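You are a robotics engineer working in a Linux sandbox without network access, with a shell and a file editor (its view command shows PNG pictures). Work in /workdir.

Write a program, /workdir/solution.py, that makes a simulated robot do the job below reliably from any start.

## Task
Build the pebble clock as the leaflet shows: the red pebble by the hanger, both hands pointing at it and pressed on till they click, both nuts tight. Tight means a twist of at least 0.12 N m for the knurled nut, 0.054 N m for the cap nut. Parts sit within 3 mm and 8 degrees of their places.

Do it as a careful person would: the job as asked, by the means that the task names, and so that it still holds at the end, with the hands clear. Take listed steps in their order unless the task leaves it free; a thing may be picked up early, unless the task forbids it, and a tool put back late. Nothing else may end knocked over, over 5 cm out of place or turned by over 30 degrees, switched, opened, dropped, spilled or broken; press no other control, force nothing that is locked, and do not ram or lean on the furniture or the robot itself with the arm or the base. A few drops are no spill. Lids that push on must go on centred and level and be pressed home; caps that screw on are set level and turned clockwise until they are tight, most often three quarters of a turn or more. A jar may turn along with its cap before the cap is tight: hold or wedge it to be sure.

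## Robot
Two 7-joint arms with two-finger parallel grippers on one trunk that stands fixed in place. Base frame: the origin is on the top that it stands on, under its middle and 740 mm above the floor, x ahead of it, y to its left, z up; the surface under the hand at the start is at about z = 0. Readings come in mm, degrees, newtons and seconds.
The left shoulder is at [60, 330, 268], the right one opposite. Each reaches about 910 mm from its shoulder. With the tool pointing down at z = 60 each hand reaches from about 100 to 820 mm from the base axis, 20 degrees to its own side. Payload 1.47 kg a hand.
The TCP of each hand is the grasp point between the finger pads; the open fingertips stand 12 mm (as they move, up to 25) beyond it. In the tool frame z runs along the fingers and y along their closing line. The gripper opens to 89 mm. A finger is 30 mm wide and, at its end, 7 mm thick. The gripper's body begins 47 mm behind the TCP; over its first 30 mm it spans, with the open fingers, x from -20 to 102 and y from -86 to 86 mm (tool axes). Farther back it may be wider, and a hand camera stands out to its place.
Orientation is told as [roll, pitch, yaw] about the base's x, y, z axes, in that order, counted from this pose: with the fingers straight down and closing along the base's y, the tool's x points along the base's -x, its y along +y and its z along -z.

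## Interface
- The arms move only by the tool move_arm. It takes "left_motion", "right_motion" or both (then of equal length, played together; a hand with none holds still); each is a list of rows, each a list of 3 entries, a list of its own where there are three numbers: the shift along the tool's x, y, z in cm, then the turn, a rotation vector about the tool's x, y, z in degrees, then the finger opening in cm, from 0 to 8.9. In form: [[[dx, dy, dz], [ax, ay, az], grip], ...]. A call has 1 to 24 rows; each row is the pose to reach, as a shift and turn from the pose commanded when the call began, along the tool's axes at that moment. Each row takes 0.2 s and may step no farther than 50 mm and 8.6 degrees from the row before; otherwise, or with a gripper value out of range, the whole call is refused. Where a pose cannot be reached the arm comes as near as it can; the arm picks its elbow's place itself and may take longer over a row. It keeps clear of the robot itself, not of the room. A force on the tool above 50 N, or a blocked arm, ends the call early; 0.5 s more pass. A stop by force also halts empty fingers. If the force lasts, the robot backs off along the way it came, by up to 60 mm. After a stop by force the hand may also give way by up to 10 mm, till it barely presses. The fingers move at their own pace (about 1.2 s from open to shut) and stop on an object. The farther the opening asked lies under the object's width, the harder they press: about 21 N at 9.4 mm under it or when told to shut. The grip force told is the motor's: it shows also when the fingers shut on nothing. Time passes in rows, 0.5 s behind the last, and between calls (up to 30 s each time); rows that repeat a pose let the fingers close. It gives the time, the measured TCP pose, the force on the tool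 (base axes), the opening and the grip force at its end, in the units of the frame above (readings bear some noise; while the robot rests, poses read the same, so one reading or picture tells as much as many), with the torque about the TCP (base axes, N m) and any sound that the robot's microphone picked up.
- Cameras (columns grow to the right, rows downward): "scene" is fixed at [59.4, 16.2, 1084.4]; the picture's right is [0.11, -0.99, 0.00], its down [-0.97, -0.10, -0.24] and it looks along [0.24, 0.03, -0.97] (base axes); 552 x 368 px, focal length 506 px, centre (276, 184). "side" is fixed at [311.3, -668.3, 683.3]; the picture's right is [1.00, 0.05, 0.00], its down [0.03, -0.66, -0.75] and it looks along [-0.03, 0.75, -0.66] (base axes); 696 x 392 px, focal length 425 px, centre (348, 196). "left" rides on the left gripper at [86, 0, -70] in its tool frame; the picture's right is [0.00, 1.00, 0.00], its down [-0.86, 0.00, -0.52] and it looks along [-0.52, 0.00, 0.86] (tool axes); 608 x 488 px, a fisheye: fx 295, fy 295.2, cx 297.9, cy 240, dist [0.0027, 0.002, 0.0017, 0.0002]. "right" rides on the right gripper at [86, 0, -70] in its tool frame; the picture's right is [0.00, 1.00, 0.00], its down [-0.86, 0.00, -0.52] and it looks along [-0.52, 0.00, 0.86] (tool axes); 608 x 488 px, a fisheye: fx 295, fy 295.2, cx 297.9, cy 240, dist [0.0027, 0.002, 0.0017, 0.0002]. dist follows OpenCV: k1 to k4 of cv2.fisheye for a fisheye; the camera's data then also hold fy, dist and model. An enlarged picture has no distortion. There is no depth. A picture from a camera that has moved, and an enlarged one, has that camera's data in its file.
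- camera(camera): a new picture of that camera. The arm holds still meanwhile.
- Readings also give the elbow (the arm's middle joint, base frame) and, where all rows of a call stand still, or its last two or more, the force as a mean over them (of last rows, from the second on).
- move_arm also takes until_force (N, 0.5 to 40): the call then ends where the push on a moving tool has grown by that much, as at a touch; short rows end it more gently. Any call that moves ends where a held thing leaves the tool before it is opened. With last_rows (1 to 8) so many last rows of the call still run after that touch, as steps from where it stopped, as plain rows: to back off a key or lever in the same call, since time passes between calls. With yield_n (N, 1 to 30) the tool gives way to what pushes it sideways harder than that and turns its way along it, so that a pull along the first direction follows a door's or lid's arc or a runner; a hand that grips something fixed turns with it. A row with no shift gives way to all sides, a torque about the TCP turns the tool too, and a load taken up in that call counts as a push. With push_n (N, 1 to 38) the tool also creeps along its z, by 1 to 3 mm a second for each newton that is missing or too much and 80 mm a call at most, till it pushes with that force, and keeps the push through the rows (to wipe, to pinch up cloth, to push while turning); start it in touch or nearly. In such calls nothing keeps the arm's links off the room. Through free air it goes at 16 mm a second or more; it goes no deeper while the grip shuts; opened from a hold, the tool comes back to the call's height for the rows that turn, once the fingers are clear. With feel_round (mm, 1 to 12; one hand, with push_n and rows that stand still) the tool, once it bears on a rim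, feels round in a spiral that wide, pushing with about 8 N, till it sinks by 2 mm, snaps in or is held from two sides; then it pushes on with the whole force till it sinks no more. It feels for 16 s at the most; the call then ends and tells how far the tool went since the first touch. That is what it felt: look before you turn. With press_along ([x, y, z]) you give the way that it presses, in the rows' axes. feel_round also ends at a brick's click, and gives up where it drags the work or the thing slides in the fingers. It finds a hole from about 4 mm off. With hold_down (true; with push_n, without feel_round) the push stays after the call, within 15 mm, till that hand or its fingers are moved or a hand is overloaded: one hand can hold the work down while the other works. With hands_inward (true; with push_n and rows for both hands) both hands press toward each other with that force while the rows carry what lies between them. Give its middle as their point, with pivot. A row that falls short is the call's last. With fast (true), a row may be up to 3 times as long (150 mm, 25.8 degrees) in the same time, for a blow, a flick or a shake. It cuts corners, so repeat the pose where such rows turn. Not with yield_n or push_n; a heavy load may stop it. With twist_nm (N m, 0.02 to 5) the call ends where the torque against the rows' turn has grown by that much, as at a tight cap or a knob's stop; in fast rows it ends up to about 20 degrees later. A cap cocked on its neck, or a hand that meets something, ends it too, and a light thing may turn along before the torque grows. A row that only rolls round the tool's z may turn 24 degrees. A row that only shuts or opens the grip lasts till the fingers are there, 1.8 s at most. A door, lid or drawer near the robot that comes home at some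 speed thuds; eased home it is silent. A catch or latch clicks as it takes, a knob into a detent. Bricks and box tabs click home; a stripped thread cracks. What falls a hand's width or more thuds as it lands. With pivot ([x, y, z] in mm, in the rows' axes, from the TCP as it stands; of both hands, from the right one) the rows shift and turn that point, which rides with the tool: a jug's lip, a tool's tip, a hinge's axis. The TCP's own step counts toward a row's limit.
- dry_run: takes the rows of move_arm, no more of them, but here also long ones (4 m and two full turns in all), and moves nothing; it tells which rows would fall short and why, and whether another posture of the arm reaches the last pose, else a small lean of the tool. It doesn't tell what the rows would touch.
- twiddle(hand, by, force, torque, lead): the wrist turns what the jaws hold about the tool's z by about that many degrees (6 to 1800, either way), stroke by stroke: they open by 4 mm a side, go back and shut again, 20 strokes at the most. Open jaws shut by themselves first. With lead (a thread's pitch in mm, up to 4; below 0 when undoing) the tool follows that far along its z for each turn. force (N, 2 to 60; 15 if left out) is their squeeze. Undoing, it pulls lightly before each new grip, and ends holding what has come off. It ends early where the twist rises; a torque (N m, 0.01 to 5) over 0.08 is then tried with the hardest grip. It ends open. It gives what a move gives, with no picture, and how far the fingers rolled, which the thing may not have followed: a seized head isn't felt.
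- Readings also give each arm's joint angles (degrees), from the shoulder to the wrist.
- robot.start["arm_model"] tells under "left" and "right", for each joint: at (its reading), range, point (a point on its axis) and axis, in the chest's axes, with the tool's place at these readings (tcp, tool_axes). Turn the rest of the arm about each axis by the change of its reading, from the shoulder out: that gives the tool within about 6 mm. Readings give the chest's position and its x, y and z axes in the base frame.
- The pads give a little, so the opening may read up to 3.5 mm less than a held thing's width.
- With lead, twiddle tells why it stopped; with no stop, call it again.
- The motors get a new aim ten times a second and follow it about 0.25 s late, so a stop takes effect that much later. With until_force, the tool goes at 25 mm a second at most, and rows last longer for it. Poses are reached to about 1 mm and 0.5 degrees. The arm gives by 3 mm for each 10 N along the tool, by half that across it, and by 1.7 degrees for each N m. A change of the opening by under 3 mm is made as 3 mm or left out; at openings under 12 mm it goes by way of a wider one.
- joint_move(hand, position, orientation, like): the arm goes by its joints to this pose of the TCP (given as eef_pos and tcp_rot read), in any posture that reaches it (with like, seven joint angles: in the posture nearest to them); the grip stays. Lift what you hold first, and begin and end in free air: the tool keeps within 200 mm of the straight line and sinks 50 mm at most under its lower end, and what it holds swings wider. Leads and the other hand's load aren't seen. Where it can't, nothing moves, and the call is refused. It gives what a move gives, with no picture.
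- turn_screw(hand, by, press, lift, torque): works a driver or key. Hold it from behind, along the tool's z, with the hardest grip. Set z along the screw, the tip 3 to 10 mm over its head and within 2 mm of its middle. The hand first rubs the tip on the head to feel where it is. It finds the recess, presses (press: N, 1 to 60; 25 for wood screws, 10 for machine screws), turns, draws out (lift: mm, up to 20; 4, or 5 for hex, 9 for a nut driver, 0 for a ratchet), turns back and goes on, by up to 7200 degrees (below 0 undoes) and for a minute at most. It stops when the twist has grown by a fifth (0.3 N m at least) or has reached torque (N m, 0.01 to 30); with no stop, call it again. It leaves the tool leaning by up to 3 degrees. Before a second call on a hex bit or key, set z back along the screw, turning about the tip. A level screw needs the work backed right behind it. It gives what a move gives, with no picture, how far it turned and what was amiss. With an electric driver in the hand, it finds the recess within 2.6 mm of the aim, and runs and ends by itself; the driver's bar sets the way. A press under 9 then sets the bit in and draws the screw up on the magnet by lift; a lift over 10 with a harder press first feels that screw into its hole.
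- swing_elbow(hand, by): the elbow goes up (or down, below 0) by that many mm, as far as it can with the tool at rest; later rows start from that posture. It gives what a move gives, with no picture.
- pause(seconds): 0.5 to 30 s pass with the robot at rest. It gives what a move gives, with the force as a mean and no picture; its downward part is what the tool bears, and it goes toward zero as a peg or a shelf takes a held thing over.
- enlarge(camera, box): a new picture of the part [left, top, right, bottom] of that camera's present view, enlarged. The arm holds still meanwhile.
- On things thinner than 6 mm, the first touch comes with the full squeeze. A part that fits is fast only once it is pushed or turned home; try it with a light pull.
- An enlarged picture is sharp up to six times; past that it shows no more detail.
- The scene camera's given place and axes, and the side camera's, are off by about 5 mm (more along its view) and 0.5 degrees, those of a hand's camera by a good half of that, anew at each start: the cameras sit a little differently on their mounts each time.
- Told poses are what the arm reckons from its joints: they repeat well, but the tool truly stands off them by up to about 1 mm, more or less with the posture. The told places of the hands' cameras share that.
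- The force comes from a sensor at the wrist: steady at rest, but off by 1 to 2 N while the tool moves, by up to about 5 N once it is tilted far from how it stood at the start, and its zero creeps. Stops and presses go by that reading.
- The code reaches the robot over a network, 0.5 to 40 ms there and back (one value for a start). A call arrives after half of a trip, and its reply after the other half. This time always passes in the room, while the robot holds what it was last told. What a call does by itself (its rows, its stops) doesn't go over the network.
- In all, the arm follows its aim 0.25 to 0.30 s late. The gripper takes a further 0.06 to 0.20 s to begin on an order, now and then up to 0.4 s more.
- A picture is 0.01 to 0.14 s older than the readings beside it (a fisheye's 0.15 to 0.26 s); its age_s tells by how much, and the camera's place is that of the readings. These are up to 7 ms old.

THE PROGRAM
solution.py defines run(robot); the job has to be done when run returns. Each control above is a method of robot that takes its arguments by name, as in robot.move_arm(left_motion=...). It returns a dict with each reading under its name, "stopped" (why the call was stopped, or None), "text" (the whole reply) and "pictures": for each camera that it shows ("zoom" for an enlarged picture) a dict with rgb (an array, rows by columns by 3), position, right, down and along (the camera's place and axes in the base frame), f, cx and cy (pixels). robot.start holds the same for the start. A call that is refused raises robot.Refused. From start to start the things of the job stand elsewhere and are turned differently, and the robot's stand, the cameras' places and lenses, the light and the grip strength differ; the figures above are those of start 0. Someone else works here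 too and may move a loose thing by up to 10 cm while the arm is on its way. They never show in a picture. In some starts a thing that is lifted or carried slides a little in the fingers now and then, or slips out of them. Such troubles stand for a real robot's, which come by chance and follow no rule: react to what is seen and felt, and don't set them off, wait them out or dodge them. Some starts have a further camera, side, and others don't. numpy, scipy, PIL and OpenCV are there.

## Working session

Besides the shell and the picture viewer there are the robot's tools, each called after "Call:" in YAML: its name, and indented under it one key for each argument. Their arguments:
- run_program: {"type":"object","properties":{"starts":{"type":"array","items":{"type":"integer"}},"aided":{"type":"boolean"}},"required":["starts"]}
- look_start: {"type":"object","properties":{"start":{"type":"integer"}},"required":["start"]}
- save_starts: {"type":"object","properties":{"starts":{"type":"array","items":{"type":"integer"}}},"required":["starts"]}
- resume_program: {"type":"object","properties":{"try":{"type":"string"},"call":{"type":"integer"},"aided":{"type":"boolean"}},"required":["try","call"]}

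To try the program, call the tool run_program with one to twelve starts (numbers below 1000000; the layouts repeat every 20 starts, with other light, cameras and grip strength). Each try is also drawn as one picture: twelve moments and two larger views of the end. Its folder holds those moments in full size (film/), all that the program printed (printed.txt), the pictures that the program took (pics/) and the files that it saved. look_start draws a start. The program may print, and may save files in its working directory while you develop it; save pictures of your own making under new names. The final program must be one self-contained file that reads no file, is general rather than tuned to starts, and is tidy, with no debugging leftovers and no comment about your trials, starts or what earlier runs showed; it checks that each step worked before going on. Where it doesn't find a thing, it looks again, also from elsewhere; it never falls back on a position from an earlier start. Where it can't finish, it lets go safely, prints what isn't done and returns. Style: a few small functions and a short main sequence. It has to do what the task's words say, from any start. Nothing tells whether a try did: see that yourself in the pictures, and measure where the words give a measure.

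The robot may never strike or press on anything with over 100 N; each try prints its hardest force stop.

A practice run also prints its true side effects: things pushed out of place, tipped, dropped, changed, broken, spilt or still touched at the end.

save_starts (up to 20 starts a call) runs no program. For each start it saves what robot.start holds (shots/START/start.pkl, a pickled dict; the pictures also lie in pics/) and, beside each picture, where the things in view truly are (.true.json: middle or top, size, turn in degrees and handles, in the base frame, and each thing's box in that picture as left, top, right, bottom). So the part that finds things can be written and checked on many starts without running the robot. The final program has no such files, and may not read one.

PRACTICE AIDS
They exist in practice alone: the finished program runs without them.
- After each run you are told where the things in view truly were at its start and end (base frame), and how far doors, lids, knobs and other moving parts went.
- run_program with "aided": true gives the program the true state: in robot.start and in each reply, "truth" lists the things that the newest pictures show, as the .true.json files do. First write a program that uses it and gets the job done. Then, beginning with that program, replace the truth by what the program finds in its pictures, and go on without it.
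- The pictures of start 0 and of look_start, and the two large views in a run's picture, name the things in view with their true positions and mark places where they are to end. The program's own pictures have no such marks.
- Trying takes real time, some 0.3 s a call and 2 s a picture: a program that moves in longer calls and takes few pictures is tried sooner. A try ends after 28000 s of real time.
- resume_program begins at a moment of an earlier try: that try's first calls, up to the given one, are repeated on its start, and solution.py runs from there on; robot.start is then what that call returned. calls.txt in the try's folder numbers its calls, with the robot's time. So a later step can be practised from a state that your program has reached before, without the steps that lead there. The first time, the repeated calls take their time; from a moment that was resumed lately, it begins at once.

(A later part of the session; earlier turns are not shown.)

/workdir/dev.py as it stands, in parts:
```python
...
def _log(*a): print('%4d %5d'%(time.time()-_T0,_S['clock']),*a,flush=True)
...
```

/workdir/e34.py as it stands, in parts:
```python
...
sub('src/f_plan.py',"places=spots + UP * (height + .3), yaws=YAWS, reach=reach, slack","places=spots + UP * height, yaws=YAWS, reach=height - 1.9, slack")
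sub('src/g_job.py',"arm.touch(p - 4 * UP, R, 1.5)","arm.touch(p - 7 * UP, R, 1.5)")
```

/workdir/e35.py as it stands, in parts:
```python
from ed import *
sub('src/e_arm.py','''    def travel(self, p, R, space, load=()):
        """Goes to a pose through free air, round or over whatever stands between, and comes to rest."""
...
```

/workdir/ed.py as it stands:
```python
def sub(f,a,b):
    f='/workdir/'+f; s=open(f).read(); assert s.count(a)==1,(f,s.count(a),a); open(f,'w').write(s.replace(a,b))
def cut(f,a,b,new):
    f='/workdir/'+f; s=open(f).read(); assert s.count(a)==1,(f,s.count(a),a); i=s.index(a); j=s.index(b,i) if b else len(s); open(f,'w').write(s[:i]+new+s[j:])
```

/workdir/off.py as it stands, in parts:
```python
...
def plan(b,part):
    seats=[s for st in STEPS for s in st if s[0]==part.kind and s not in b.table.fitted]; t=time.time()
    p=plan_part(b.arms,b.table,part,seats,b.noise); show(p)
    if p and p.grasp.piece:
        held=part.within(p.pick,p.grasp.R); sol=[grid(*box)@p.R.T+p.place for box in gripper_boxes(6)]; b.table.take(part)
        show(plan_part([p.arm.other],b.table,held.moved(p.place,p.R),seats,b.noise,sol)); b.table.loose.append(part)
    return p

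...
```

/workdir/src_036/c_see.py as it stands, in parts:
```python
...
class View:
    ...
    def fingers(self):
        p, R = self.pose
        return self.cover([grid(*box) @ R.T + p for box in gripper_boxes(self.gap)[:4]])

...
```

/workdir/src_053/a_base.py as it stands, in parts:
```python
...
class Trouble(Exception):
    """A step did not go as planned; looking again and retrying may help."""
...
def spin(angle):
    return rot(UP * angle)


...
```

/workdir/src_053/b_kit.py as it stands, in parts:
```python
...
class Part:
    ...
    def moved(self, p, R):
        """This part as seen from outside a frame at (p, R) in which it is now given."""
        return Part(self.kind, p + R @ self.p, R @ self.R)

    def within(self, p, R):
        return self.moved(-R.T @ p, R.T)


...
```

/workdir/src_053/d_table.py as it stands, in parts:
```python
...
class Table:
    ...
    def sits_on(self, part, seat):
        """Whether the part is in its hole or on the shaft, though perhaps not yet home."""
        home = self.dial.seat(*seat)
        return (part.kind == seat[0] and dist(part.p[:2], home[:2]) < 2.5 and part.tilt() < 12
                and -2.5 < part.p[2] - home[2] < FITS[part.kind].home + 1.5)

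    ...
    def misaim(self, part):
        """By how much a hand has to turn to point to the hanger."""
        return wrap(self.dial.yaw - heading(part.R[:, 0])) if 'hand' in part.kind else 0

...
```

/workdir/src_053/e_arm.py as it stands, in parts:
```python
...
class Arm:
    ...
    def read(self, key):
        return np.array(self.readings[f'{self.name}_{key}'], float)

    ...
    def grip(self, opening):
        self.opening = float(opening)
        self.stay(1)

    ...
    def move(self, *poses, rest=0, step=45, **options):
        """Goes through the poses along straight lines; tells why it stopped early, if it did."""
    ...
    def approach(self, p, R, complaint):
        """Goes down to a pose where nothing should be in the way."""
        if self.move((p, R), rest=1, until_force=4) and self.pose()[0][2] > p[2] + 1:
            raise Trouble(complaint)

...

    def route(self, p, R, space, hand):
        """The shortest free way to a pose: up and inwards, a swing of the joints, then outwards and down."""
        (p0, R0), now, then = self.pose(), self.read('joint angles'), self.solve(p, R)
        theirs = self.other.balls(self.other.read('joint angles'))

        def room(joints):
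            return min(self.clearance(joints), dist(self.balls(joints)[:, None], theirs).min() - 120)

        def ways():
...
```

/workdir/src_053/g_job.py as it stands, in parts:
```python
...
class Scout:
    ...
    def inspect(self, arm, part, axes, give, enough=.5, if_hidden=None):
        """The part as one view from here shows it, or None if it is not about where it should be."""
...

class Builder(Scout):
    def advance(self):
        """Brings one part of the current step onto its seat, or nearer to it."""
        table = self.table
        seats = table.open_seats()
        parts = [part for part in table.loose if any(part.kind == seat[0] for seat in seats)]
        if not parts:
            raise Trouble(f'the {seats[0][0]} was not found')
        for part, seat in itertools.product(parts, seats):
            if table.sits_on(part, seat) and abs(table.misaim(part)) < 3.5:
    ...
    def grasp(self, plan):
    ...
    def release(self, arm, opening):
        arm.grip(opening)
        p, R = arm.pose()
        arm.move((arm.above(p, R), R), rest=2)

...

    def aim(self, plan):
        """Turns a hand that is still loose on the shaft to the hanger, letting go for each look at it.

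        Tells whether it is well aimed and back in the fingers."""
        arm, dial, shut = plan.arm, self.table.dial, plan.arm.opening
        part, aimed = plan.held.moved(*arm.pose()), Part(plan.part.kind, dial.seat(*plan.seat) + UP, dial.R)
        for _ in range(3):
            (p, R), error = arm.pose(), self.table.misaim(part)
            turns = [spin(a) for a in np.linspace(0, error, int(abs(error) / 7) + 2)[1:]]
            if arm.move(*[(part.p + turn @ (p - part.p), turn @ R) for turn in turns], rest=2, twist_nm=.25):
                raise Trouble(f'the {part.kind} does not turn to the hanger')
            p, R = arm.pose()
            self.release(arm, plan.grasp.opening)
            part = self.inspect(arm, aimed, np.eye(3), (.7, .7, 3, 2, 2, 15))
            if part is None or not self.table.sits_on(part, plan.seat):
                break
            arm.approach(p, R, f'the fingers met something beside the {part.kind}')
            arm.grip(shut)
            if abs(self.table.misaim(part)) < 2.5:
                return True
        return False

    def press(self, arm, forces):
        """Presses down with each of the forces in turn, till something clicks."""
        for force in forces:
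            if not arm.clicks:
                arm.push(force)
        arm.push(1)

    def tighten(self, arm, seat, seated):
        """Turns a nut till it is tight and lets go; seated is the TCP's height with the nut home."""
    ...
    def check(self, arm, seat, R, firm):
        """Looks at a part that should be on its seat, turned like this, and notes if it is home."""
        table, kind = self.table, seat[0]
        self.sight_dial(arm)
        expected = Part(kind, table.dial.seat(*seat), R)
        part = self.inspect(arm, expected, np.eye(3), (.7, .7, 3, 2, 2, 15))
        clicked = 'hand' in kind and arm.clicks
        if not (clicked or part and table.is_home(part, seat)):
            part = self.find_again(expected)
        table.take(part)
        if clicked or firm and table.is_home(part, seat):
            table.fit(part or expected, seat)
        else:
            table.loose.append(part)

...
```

View /tmp/m.png

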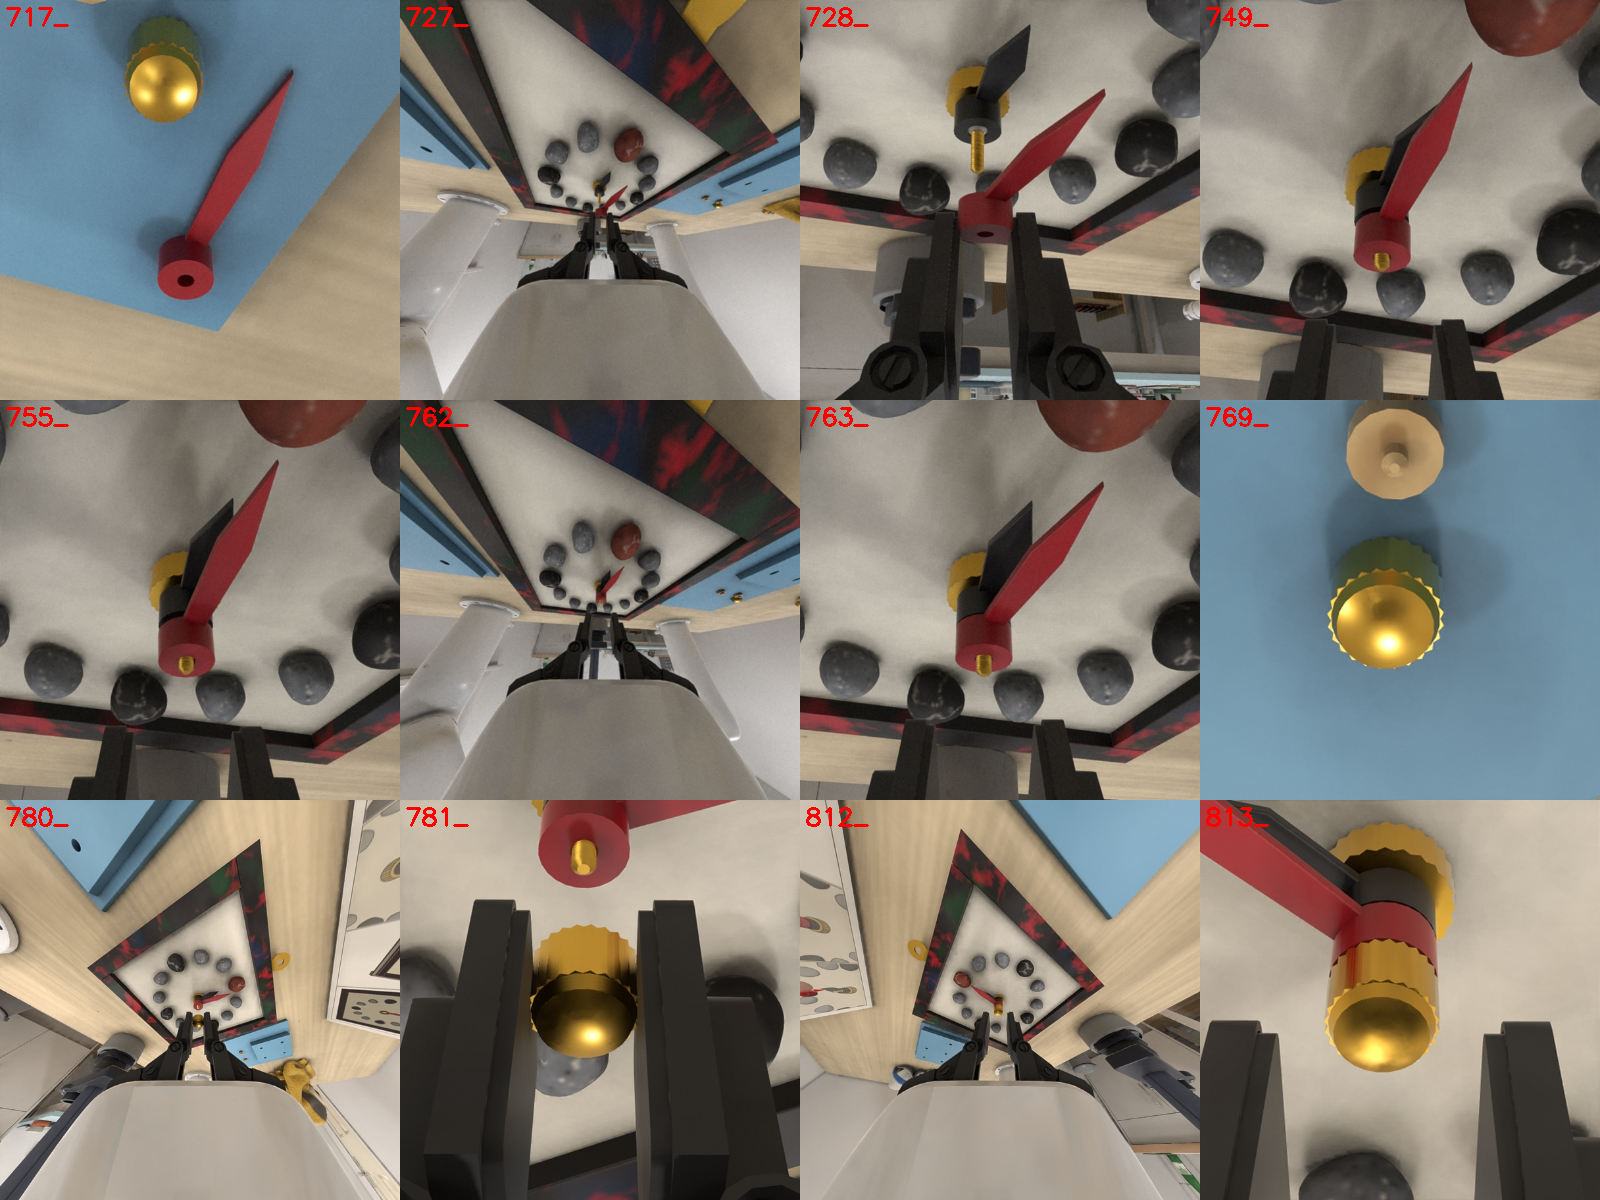

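```bash
cd /workdir && python3 - <<'E'
import glob,re
for d in sorted(glob.glob('runs/046_start*')+glob.glob('runs/051_start*')+glob.glob('runs/053_start*')):
    L=open(d+'/log.txt').read().split('\n'); on=False; out=[]; dial=0
    for l in L:
        m=re.search(r"dial .*'true'.*, (-?[\d.]+)\)",l)
        if m: dial=float(m[1])
        if 'PLAN' in l:
            on=('PLAN hour' in l or 'PLAN minute' in l) and '-> [0' in l
            if on: out.append('\n   '+re.sub(r'.*PLAN (...).*lean (-?\d+).*off (\S+).*tip (\d+).*',r'\1 lean\2 off\3 tip\4:',l)); g=False
        if on:
            if 'gauge' in l: g=True
            if not g: continue
            m=re.search(r'#\d+ . (\d+) (\{.*?\}).*g([\d.]+)/(\d+) \[z([\d.]+) t(\d+) y(-?[\d.]+)\](.*)',l)
            if m:
                e=(float(m[7])+90-dial+180)%360-180
                k='P' if 'push_n' in m[2] else 'T' if 'twist' in m[2] else 'u' if 'until' in m[2] else 'O' if m[4]=='0' else 'G'
                out.append('%s%+.0f%s'%(k,e,'*' if 'snap' in m[8] or 'click' in m[8] else ''))
            m=re.search(r'inspect.* \[(-?[\d.]+), (-?[\d.]+), (-?[\d.]+)\]\) \|',l)
            if m: out.append('(see%+.0f)'%float(m[3]))
            if 'FITTED' in l: on=False
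    print(d[5:],' '.join(out))
E
```

```text
046_start60 
   hou lean0 off0.0 tip0: u+0 u+0 P+0 u+0 T+0 O-1 (see-1) u-1 G+0 P+0 P-1 P-1* P+0 O-1 (see-0) 
   min lean0 off0.0 tip0: u+0 u+0 P+0 u+0 P+0 u+0 T+0 O+0 (see-1) u+0 G+0 P+0 P+0 P+0* P+0 O+0 (see+0)
046_start61 
   hou lean-10 off12.5 tip10: u+0 u+0 P+0 u+0 P+0 u+0 T+0 O-3 (see-3) u-3 G+0 T+3 O+3 (see+3) u+3 G+4 T+0 O+0 (see+0) u+0 G+1 P+0* P+0 O+1 (see+1) 
   min lean-20 off12.5 tip20: u+0 u+0 P+0 u+0 P+1 u+1 T+1 O-1 (see+1) u-1 G+0 P+0* P+0 O+0 (see-0)
046_start63 
   hou lean0 off10.7 tip0: u+1 u+0 P+0 u+0 P+0 u+0 T+0 O+1 (see+1) u+1 G+1 P+1* P+1 O+1 (see+1) 
   min lean-20 off12.5 tip20: u+0 u+0 P+0 u+0 P+0 u+0 T+0 O+3 (see+4) u+3 G+2 T-2 O-2 (see-0) u-2 G-3 P-3* P-3 O-3 (see-3)
046_start65 
   hou lean0 off10.7 tip0: u-1 u-1 P-1 u-1 T-1 O+1 (see+1) u+1 G+1 P+0 P+0 P+0 P+0 O+3 (see+4) 
   hou lean10 off-7.0 tip9: 
   min lean-28 off12.5 tip28: u+1 u+1 P+1 u+1 P+1 u+1 T+1 O+1 (see+1) u+1 G+0 P+0 P+0* P+0 O+0 (see-0)
046_start69 
   hou lean15 off-12.5 tip0: u+0 u+0 P+0 u+0 P+1 u+1 T+0 O+0 (see-1) u+0 G-1 P+0 P+0 P+0* P+0 O+0 (see+2) 
   min lean-10 off12.5 tip10: u+0 u+0 P+0 u+0 P-1 u-1 T+0 O+3 (see+4) u+3 G+3 T-1 O-2 (see-2) u-2 G-2 P-3 P-3 P-3* P-3 O-3 (see-3)
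046_start70 
   hou lean10 off-9.0 tip10: u-1 u-1 T-1 O-1 (see-0) u-1 G-1 P-1 P-1 P-1* P-1 O-1 (see-1) 
   min lean-28 off12.5 tip28: u+1 u+1 T+1 O+2 (see+1) u+2 G+0 P+1 P+0* P+0 O+1 (see+1)
046_start72 
   hou lean0 off10.7 tip0: u+0 u+0 u+0 T+0 O-1 (see-1) u-1 G+0 P+0 P+0* P+0 O+0 (see-1) 
   min lean-10 off9.0 tip10: u+0 u+0 T+0 O+1 (see-1) u+1 G+1 P+1* P+1 O+1 (see+1)
046_start74 
   hou lean0 off12.5 tip0: u+1 u+1 P+1 u+1 P+1 u+1 T+1 O+4 (see+2) u+4 G+2 P+2 P+2 P+2 P+2 O+3 (see+1) u+6 P+5* P+5 (see+3) 
   min lean-20 off12.5 tip20: u+0 u-1 P-1 u-1 T-1 O-3 (see-1) u-3 G-3 P-3* P-3 O-3 (see-3)
046_start76 
   hou lean10 off-12.5 tip10: u+0 u+0 P+0 u+0 P+0 u+0 T+0 O+0 (see-1) u+0 G-2 P-1 P-1 P-1* P-1 O-1 (see-1) 
   min lean-35 off12.5 tip24: 
   min lean-20 off12.5 tip20: u-1 u-1 P-1 u-1 T-1 O+0 (see-1) u+0 G+0 P+0 P+0* P+0 O+0 (see+1)
046_start77 
   hou lean-20 off12.5 tip20: u-1 u+0 P+0 u+0 P-1 u-1 T-1 O-1 (see+0) (see+2) u+0 P+0* P+0 (see-1) 
   min lean-28 off12.5 tip28: u+0 u+0 P+0 u+0 P+0* u+0 O+0 (see+1)
046_start79 
   hou lean0 off12.5 tip26: u+0 u+0 P+0 u+0 T+0 O+0 (see+1) u+0 G-1 P-1* P-1 O-1 (see-0) 
   min lean-10 off9.0 tip10: u-1 u-1 P-1 u-1 P-2 u-2 T-1 O+0 (see-2) u+0 G+0 P+0 P+0* P+0 O+0 (see+0)
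046_start99 
   hou lean0 off12.5 tip26: u-1 u+0 P+0 u+0 P+0 u+0 T+0 O+3 (see+3) u+3 G+0 T-3 O-2 (see-3) u-2 G+0 T+2 O+2 (see+2) u+2 G+3 P+2* P+2 O+3 (see+2) 
   min lean0 off3.5 tip0: u+0 u+0 T+0 O-2 (see-1) u-2 G+0 P+0* P+0 O+0 (see-0)
051_start102 
   hou lean0 off7.0 tip0: u+0 u+0 T+0 O+1 (see+1) u+1 G+2 P+1 P+0 P+0* P+0 O+0 (see+0) 
   min lean-28 off12.5 tip28: u+2 u+1 T+2 O+3 (see+3) u+3 G+2 T-1 O-1 (see-1) u-1 G-1 P-1 P-2* P-2 O-2 (see-3)
051_start110 
   hou lean10 off-9.0 tip10: u-1 u-1 P-1 u-1 P+0 u+0 T-1 O-1 (see-1) u-1 G+0 P+0 P+0* P+0 O+0 (see+0) 
   min lean-28 off12.5 tip28: u+0 u+0 P+0 u+0 P-1 u-1 T+0 O+1 (see+1) u+1 G+1 P+1* P+1 O+1 (see+1)
051_start122 
   hou lean10 off-12.5 tip10: u+1 u+1 P+1 u+1 P+0 u+0 T+0 O+0 (see-0) u+0 G+0 P+0 P+0 P+0* P+0 O+0 (see-1) 
   min lean-28 off12.5 tip28: u+0 u+0 P+0 u+0 P+0 u+0 T+0 O+1 (see+2) u+1 G+2 P+2* P+2 O+2 (see+1)
051_start130 
   hou lean10 off-12.5 tip10: u+0 u-1 P-1 u-1 P+0 u+0 T-1 O-1 (see-0) u-1 G+1 P+1 P+1* P+1 O+1 (see+1) 
   min lean-28 off12.5 tip28: u+0 u+0 P+0 u+0 P+0 u+0 T+0 O-1 (see-1) u-1 G-1 P-1* P-1 O-1 (see-1)
051_start142 
   hou lean10 off-12.5 tip10: u+1 u+1 P+0 u+1 T+0 O+2 (see+2) u+2 G+1 P+1* P+1 O+1 (see+0) 
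   min lean-28 off12.5 tip28: u+1 u+1 T+1 O+0 (see-1) u+0 G+0 P+0* P+0 O+0 (see-1)
051_start162 
051_start50 
   hou lean10 off-12.5 tip10: u+0 u+0 P+0 u+0 P-1 u-1 T-1 O+0 (see+1) u+0 G+0 P+0 P+0 P+0* P+0 O+0 (see+0) 
   min lean-28 off12.5 tip28: u+1 u+1 T+1 O-2 (see-2) u-2 G-2 P-1* P-1 O-1 (see-1)
051_start62 
   hou lean-10 off9.0 tip10: u+0 u+0 T+0 O+0 (see-0) u+0 G+1 P+1* P+1 O+1 (see+0) 
   min lean-28 off12.5 tip28: u+2 u+2 T+2 O+4 (see+4) u+4 G+4 T+0 O+0 (see+0) u+0 G+0 P-1* P-1 O-1 (see-1)
051_start71 
   hou lean0 off0.0 tip0: u+1 u+1 P+1 u+1 P+1 u+1 T+1 O+0 (see+2) u+0 G-1 P+0* P-1 O-1 (see+1) 
   min lean-20 off12.5 tip20: u+0 u+0 P+0 u+0 P-1 u-1 T-1 O-3 (see-2) u-3 G+1 P+1 P+1* P+1 O+1 (see+2)
051_start82 
051_start90 
   hou lean10 off-9.0 tip10: u-1 G-1 G-1 G-1 G+0 u+0 u+0 T-1 O+5 O+5 (see+6) u+5 G+0 T-6 O-6 O-6 (see-4) u-6 G-6 T-2 O-3 O-3 (see-2) u-3 G-2 P-2* P-2 O-2 O-2 (see-2) 
   min lean-28 off12.5 tip28: u-2 G-2 G-2 G-2 G-2 u-2 P-1 u-1 P-2 u-2 T-2 O-1 O-1 (see-1) u-1 G-1 P-1* P-1 O-1 O-1 (see-1)
051_start91 
   hou lean-10 off9.0 tip10: u+0 u+0 P+0 u+0 P+0 u+0 T+0 O-3 (see-2) u-3 G-1 P-1* P-1 O-1 (see-0) 
   min lean-20 off12.5 tip20: u+0 u+0 P+0 u+0 P-1 u-1 T-1 O-2 (see-1) u-2 G-1 P-1* P-1 O-1 (see+1)
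053_start162 
   hou lean-10 off12.5 tip10: u+0 u+0 P+0 u+0 P+0 u+0 T+0 O+1 (see-1) u+1 G+1 P+1* P+1 O+1 (see+0) 
   min lean-28 off12.5 tip28: u+0 u+0 T+0 O-3 (see+1) u-3 G+0 P+0* P+0 O+0 (see-1)
053_start82 
   hou lean-10 off9.0 tip10: u+0 u-1 P-1 u-1 P-1 u-1 T-1 O+0 (see-2) u+0 G-1 P-1* P-1 O-1 (see-1) 
   min lean-28 off12.5 tip28: u+1 u+1 P+1 u+1 P+1 u+1 T+1 O+4 (see+4) u+4 G+2 T-2 O-2 (see-2) u-2 G-2 P-2* P-2 O-2 (see-3)
```

```bash
cd /workdir && cat > e36.py <<'E'
from ed import *
cut('src/g_job.py','''    def aim(self, plan):''','''    def press(self, arm, forces):''','''    def aim(self, plan):
        """Turns a hand that is still loose on the shaft to the hanger.

        Tells whether it is well aimed and in the fingers."""
        arm, table = plan.arm, self.table
        held = plan.held.moved(*arm.pose())
        aimed = Part(held.kind, np.r_[table.dial.p[:2], held.p[2]], table.dial.R)
        arm.swivel(held.p, table.misaim(held))
        for _ in range(3):
            part = self.inspect(arm, aimed, np.eye(3), ON_SEAT, .6) or self.peek(plan, aimed)
            if part is None:
                break
            error = table.misaim(part)
            arm.swivel(held.p, error - np.clip(error / 2, -3, 3))       # a look is unsure by a few degrees
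            if abs(error) < 6:
                return True
        return False

    def peek(self, plan, expected):
        """Lets go of a part on the shaft for a clear look at it, and takes it again if it is there."""
        arm, shut, pose = plan.arm, plan.arm.opening, plan.arm.pose()
        self.release(arm, plan.grasp.opening)
        part = self.inspect(arm, expected, np.eye(3), ON_SEAT)
        if part is None or not self.table.sits_on(part, plan.seat):
            return None
        arm.approach(*pose, f'the fingers met something beside the {part.kind}')
        arm.grip(shut)
        return part

''')
sub('src/g_job.py','''part = self.inspect(arm, expected, np.eye(3), (.7, .7, 3, 2, 2, 15))''','''part = self.inspect(arm, expected, np.eye(3), ON_SEAT)''')
sub('src/g_job.py','''class Builder(Scout):
''','''ON_SEAT = (.7, .7, 3, 2, 2, 15)     # how far a part on its seat may be off, along and about the base's axes


class Builder(Scout):
''')
sub('src/e_arm.py','''    def route(self, p, R, space, hand):''','''    def swivel(self, pivot, by):
        """Turns the tool about the upright line through a point."""
        (p, R), turns = self.pose(), [spin(a) for a in np.linspace(0, by, int(abs(by) / 7) + 2)[1:]]
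        if self.move(*[(pivot + turn @ (p - pivot), turn @ R) for turn in turns], rest=2, twist_nm=.25):
            raise Trouble('the part does not turn')

    def route(self, p, R, space, hand):''')
s=open('dev.py').read()
s+='''
_seating=Builder.seating
def _inject(b,plan):
    p,R=_seating(b,plan)
    if globals().get('INJECT') and 'hand' in plan.part.kind:
        a=np.random.default_rng(_S['n']).choice([0,0,-7,7,-12,12,20,-20]); hub=plan.held.moved(p,R); _log(' inject',a)
        p,R=hub.p+spin(a)@(p-hub.p),spin(a)@R; plan.held=hub.within(p,R)
    return p,R
Builder.seating=_inject
'''
open('dev.py','w').write(s)
E
python3 e36.py && ./mk.sh dev "ONLY=lambda s:'hand' in s[0] or 'knurled' in s[0]; SKIP_GREY=True; STOP=7; INJECT=True"
cat > yw.py <<'E'
import glob,re,sys
for d in sorted(glob.glob('runs/%s_start*'%sys.argv[1])):
    L=open(d+'/log.txt').read().split('\n'); on=False; out=[]; dial=0
    for l in L:
        m=re.search(r"dial .*'true'.*, (-?[\d.]+)\)",l)
        if m: dial=float(m[1])
        if 'Looking' in l: out.append('!'+l[15:])
        if 'PLAN' in l:
            on=('PLAN hour' in l or 'PLAN minute' in l) and '-> [0' in l
            if on: out.append('\n   '+re.sub(r'.*PLAN (...).*lean (-?\d+).*off (\S+).*tip (\d+).*',r'\1 lean\2 off\3 tip\4:',l)); g=False
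        if on:
            if 'inject' in l: out.append('inj'+l.split()[-1])
            if 'gauge' in l or 'twist' in l: g=True
            if not g: continue
            m=re.search(r'#\d+ . (\d+) (\{.*?\}).*g([\d.]+)/(\d+) \[z([\d.]+) t(\d+) y(-?[\d.]+)\](.*)',l)
            if m:
                e=(float(m[7])+90-dial+180)%360-180
                k='P' if 'push_n' in m[2] else 'T' if 'twist' in m[2] else 'u' if 'until' in m[2] else 'O' if m[4]=='0' else 'G'
                t='%s%+.0f%s'%(k,e,'*' if 'snap' in m[8] or 'click' in m[8] else '')
                if k in 'TOG' or '*' in t: out.append(t)
            m=re.search(r'inspect.* n (\d+) sc (\S+) fill \S+ (\w+).* \[(-?[\d.]+), (-?[\d.]+), (-?[\d.]+)\]\) \|',l)
            if m: out.append('(%s n%s %s %+.0f)'%(m[3],m[1],m[2][1:],float(m[6])))
            if 'FITTED' in l: on=False
    print(d[5:],' '.join(out))
E
```

```text
1809 solution.py
```

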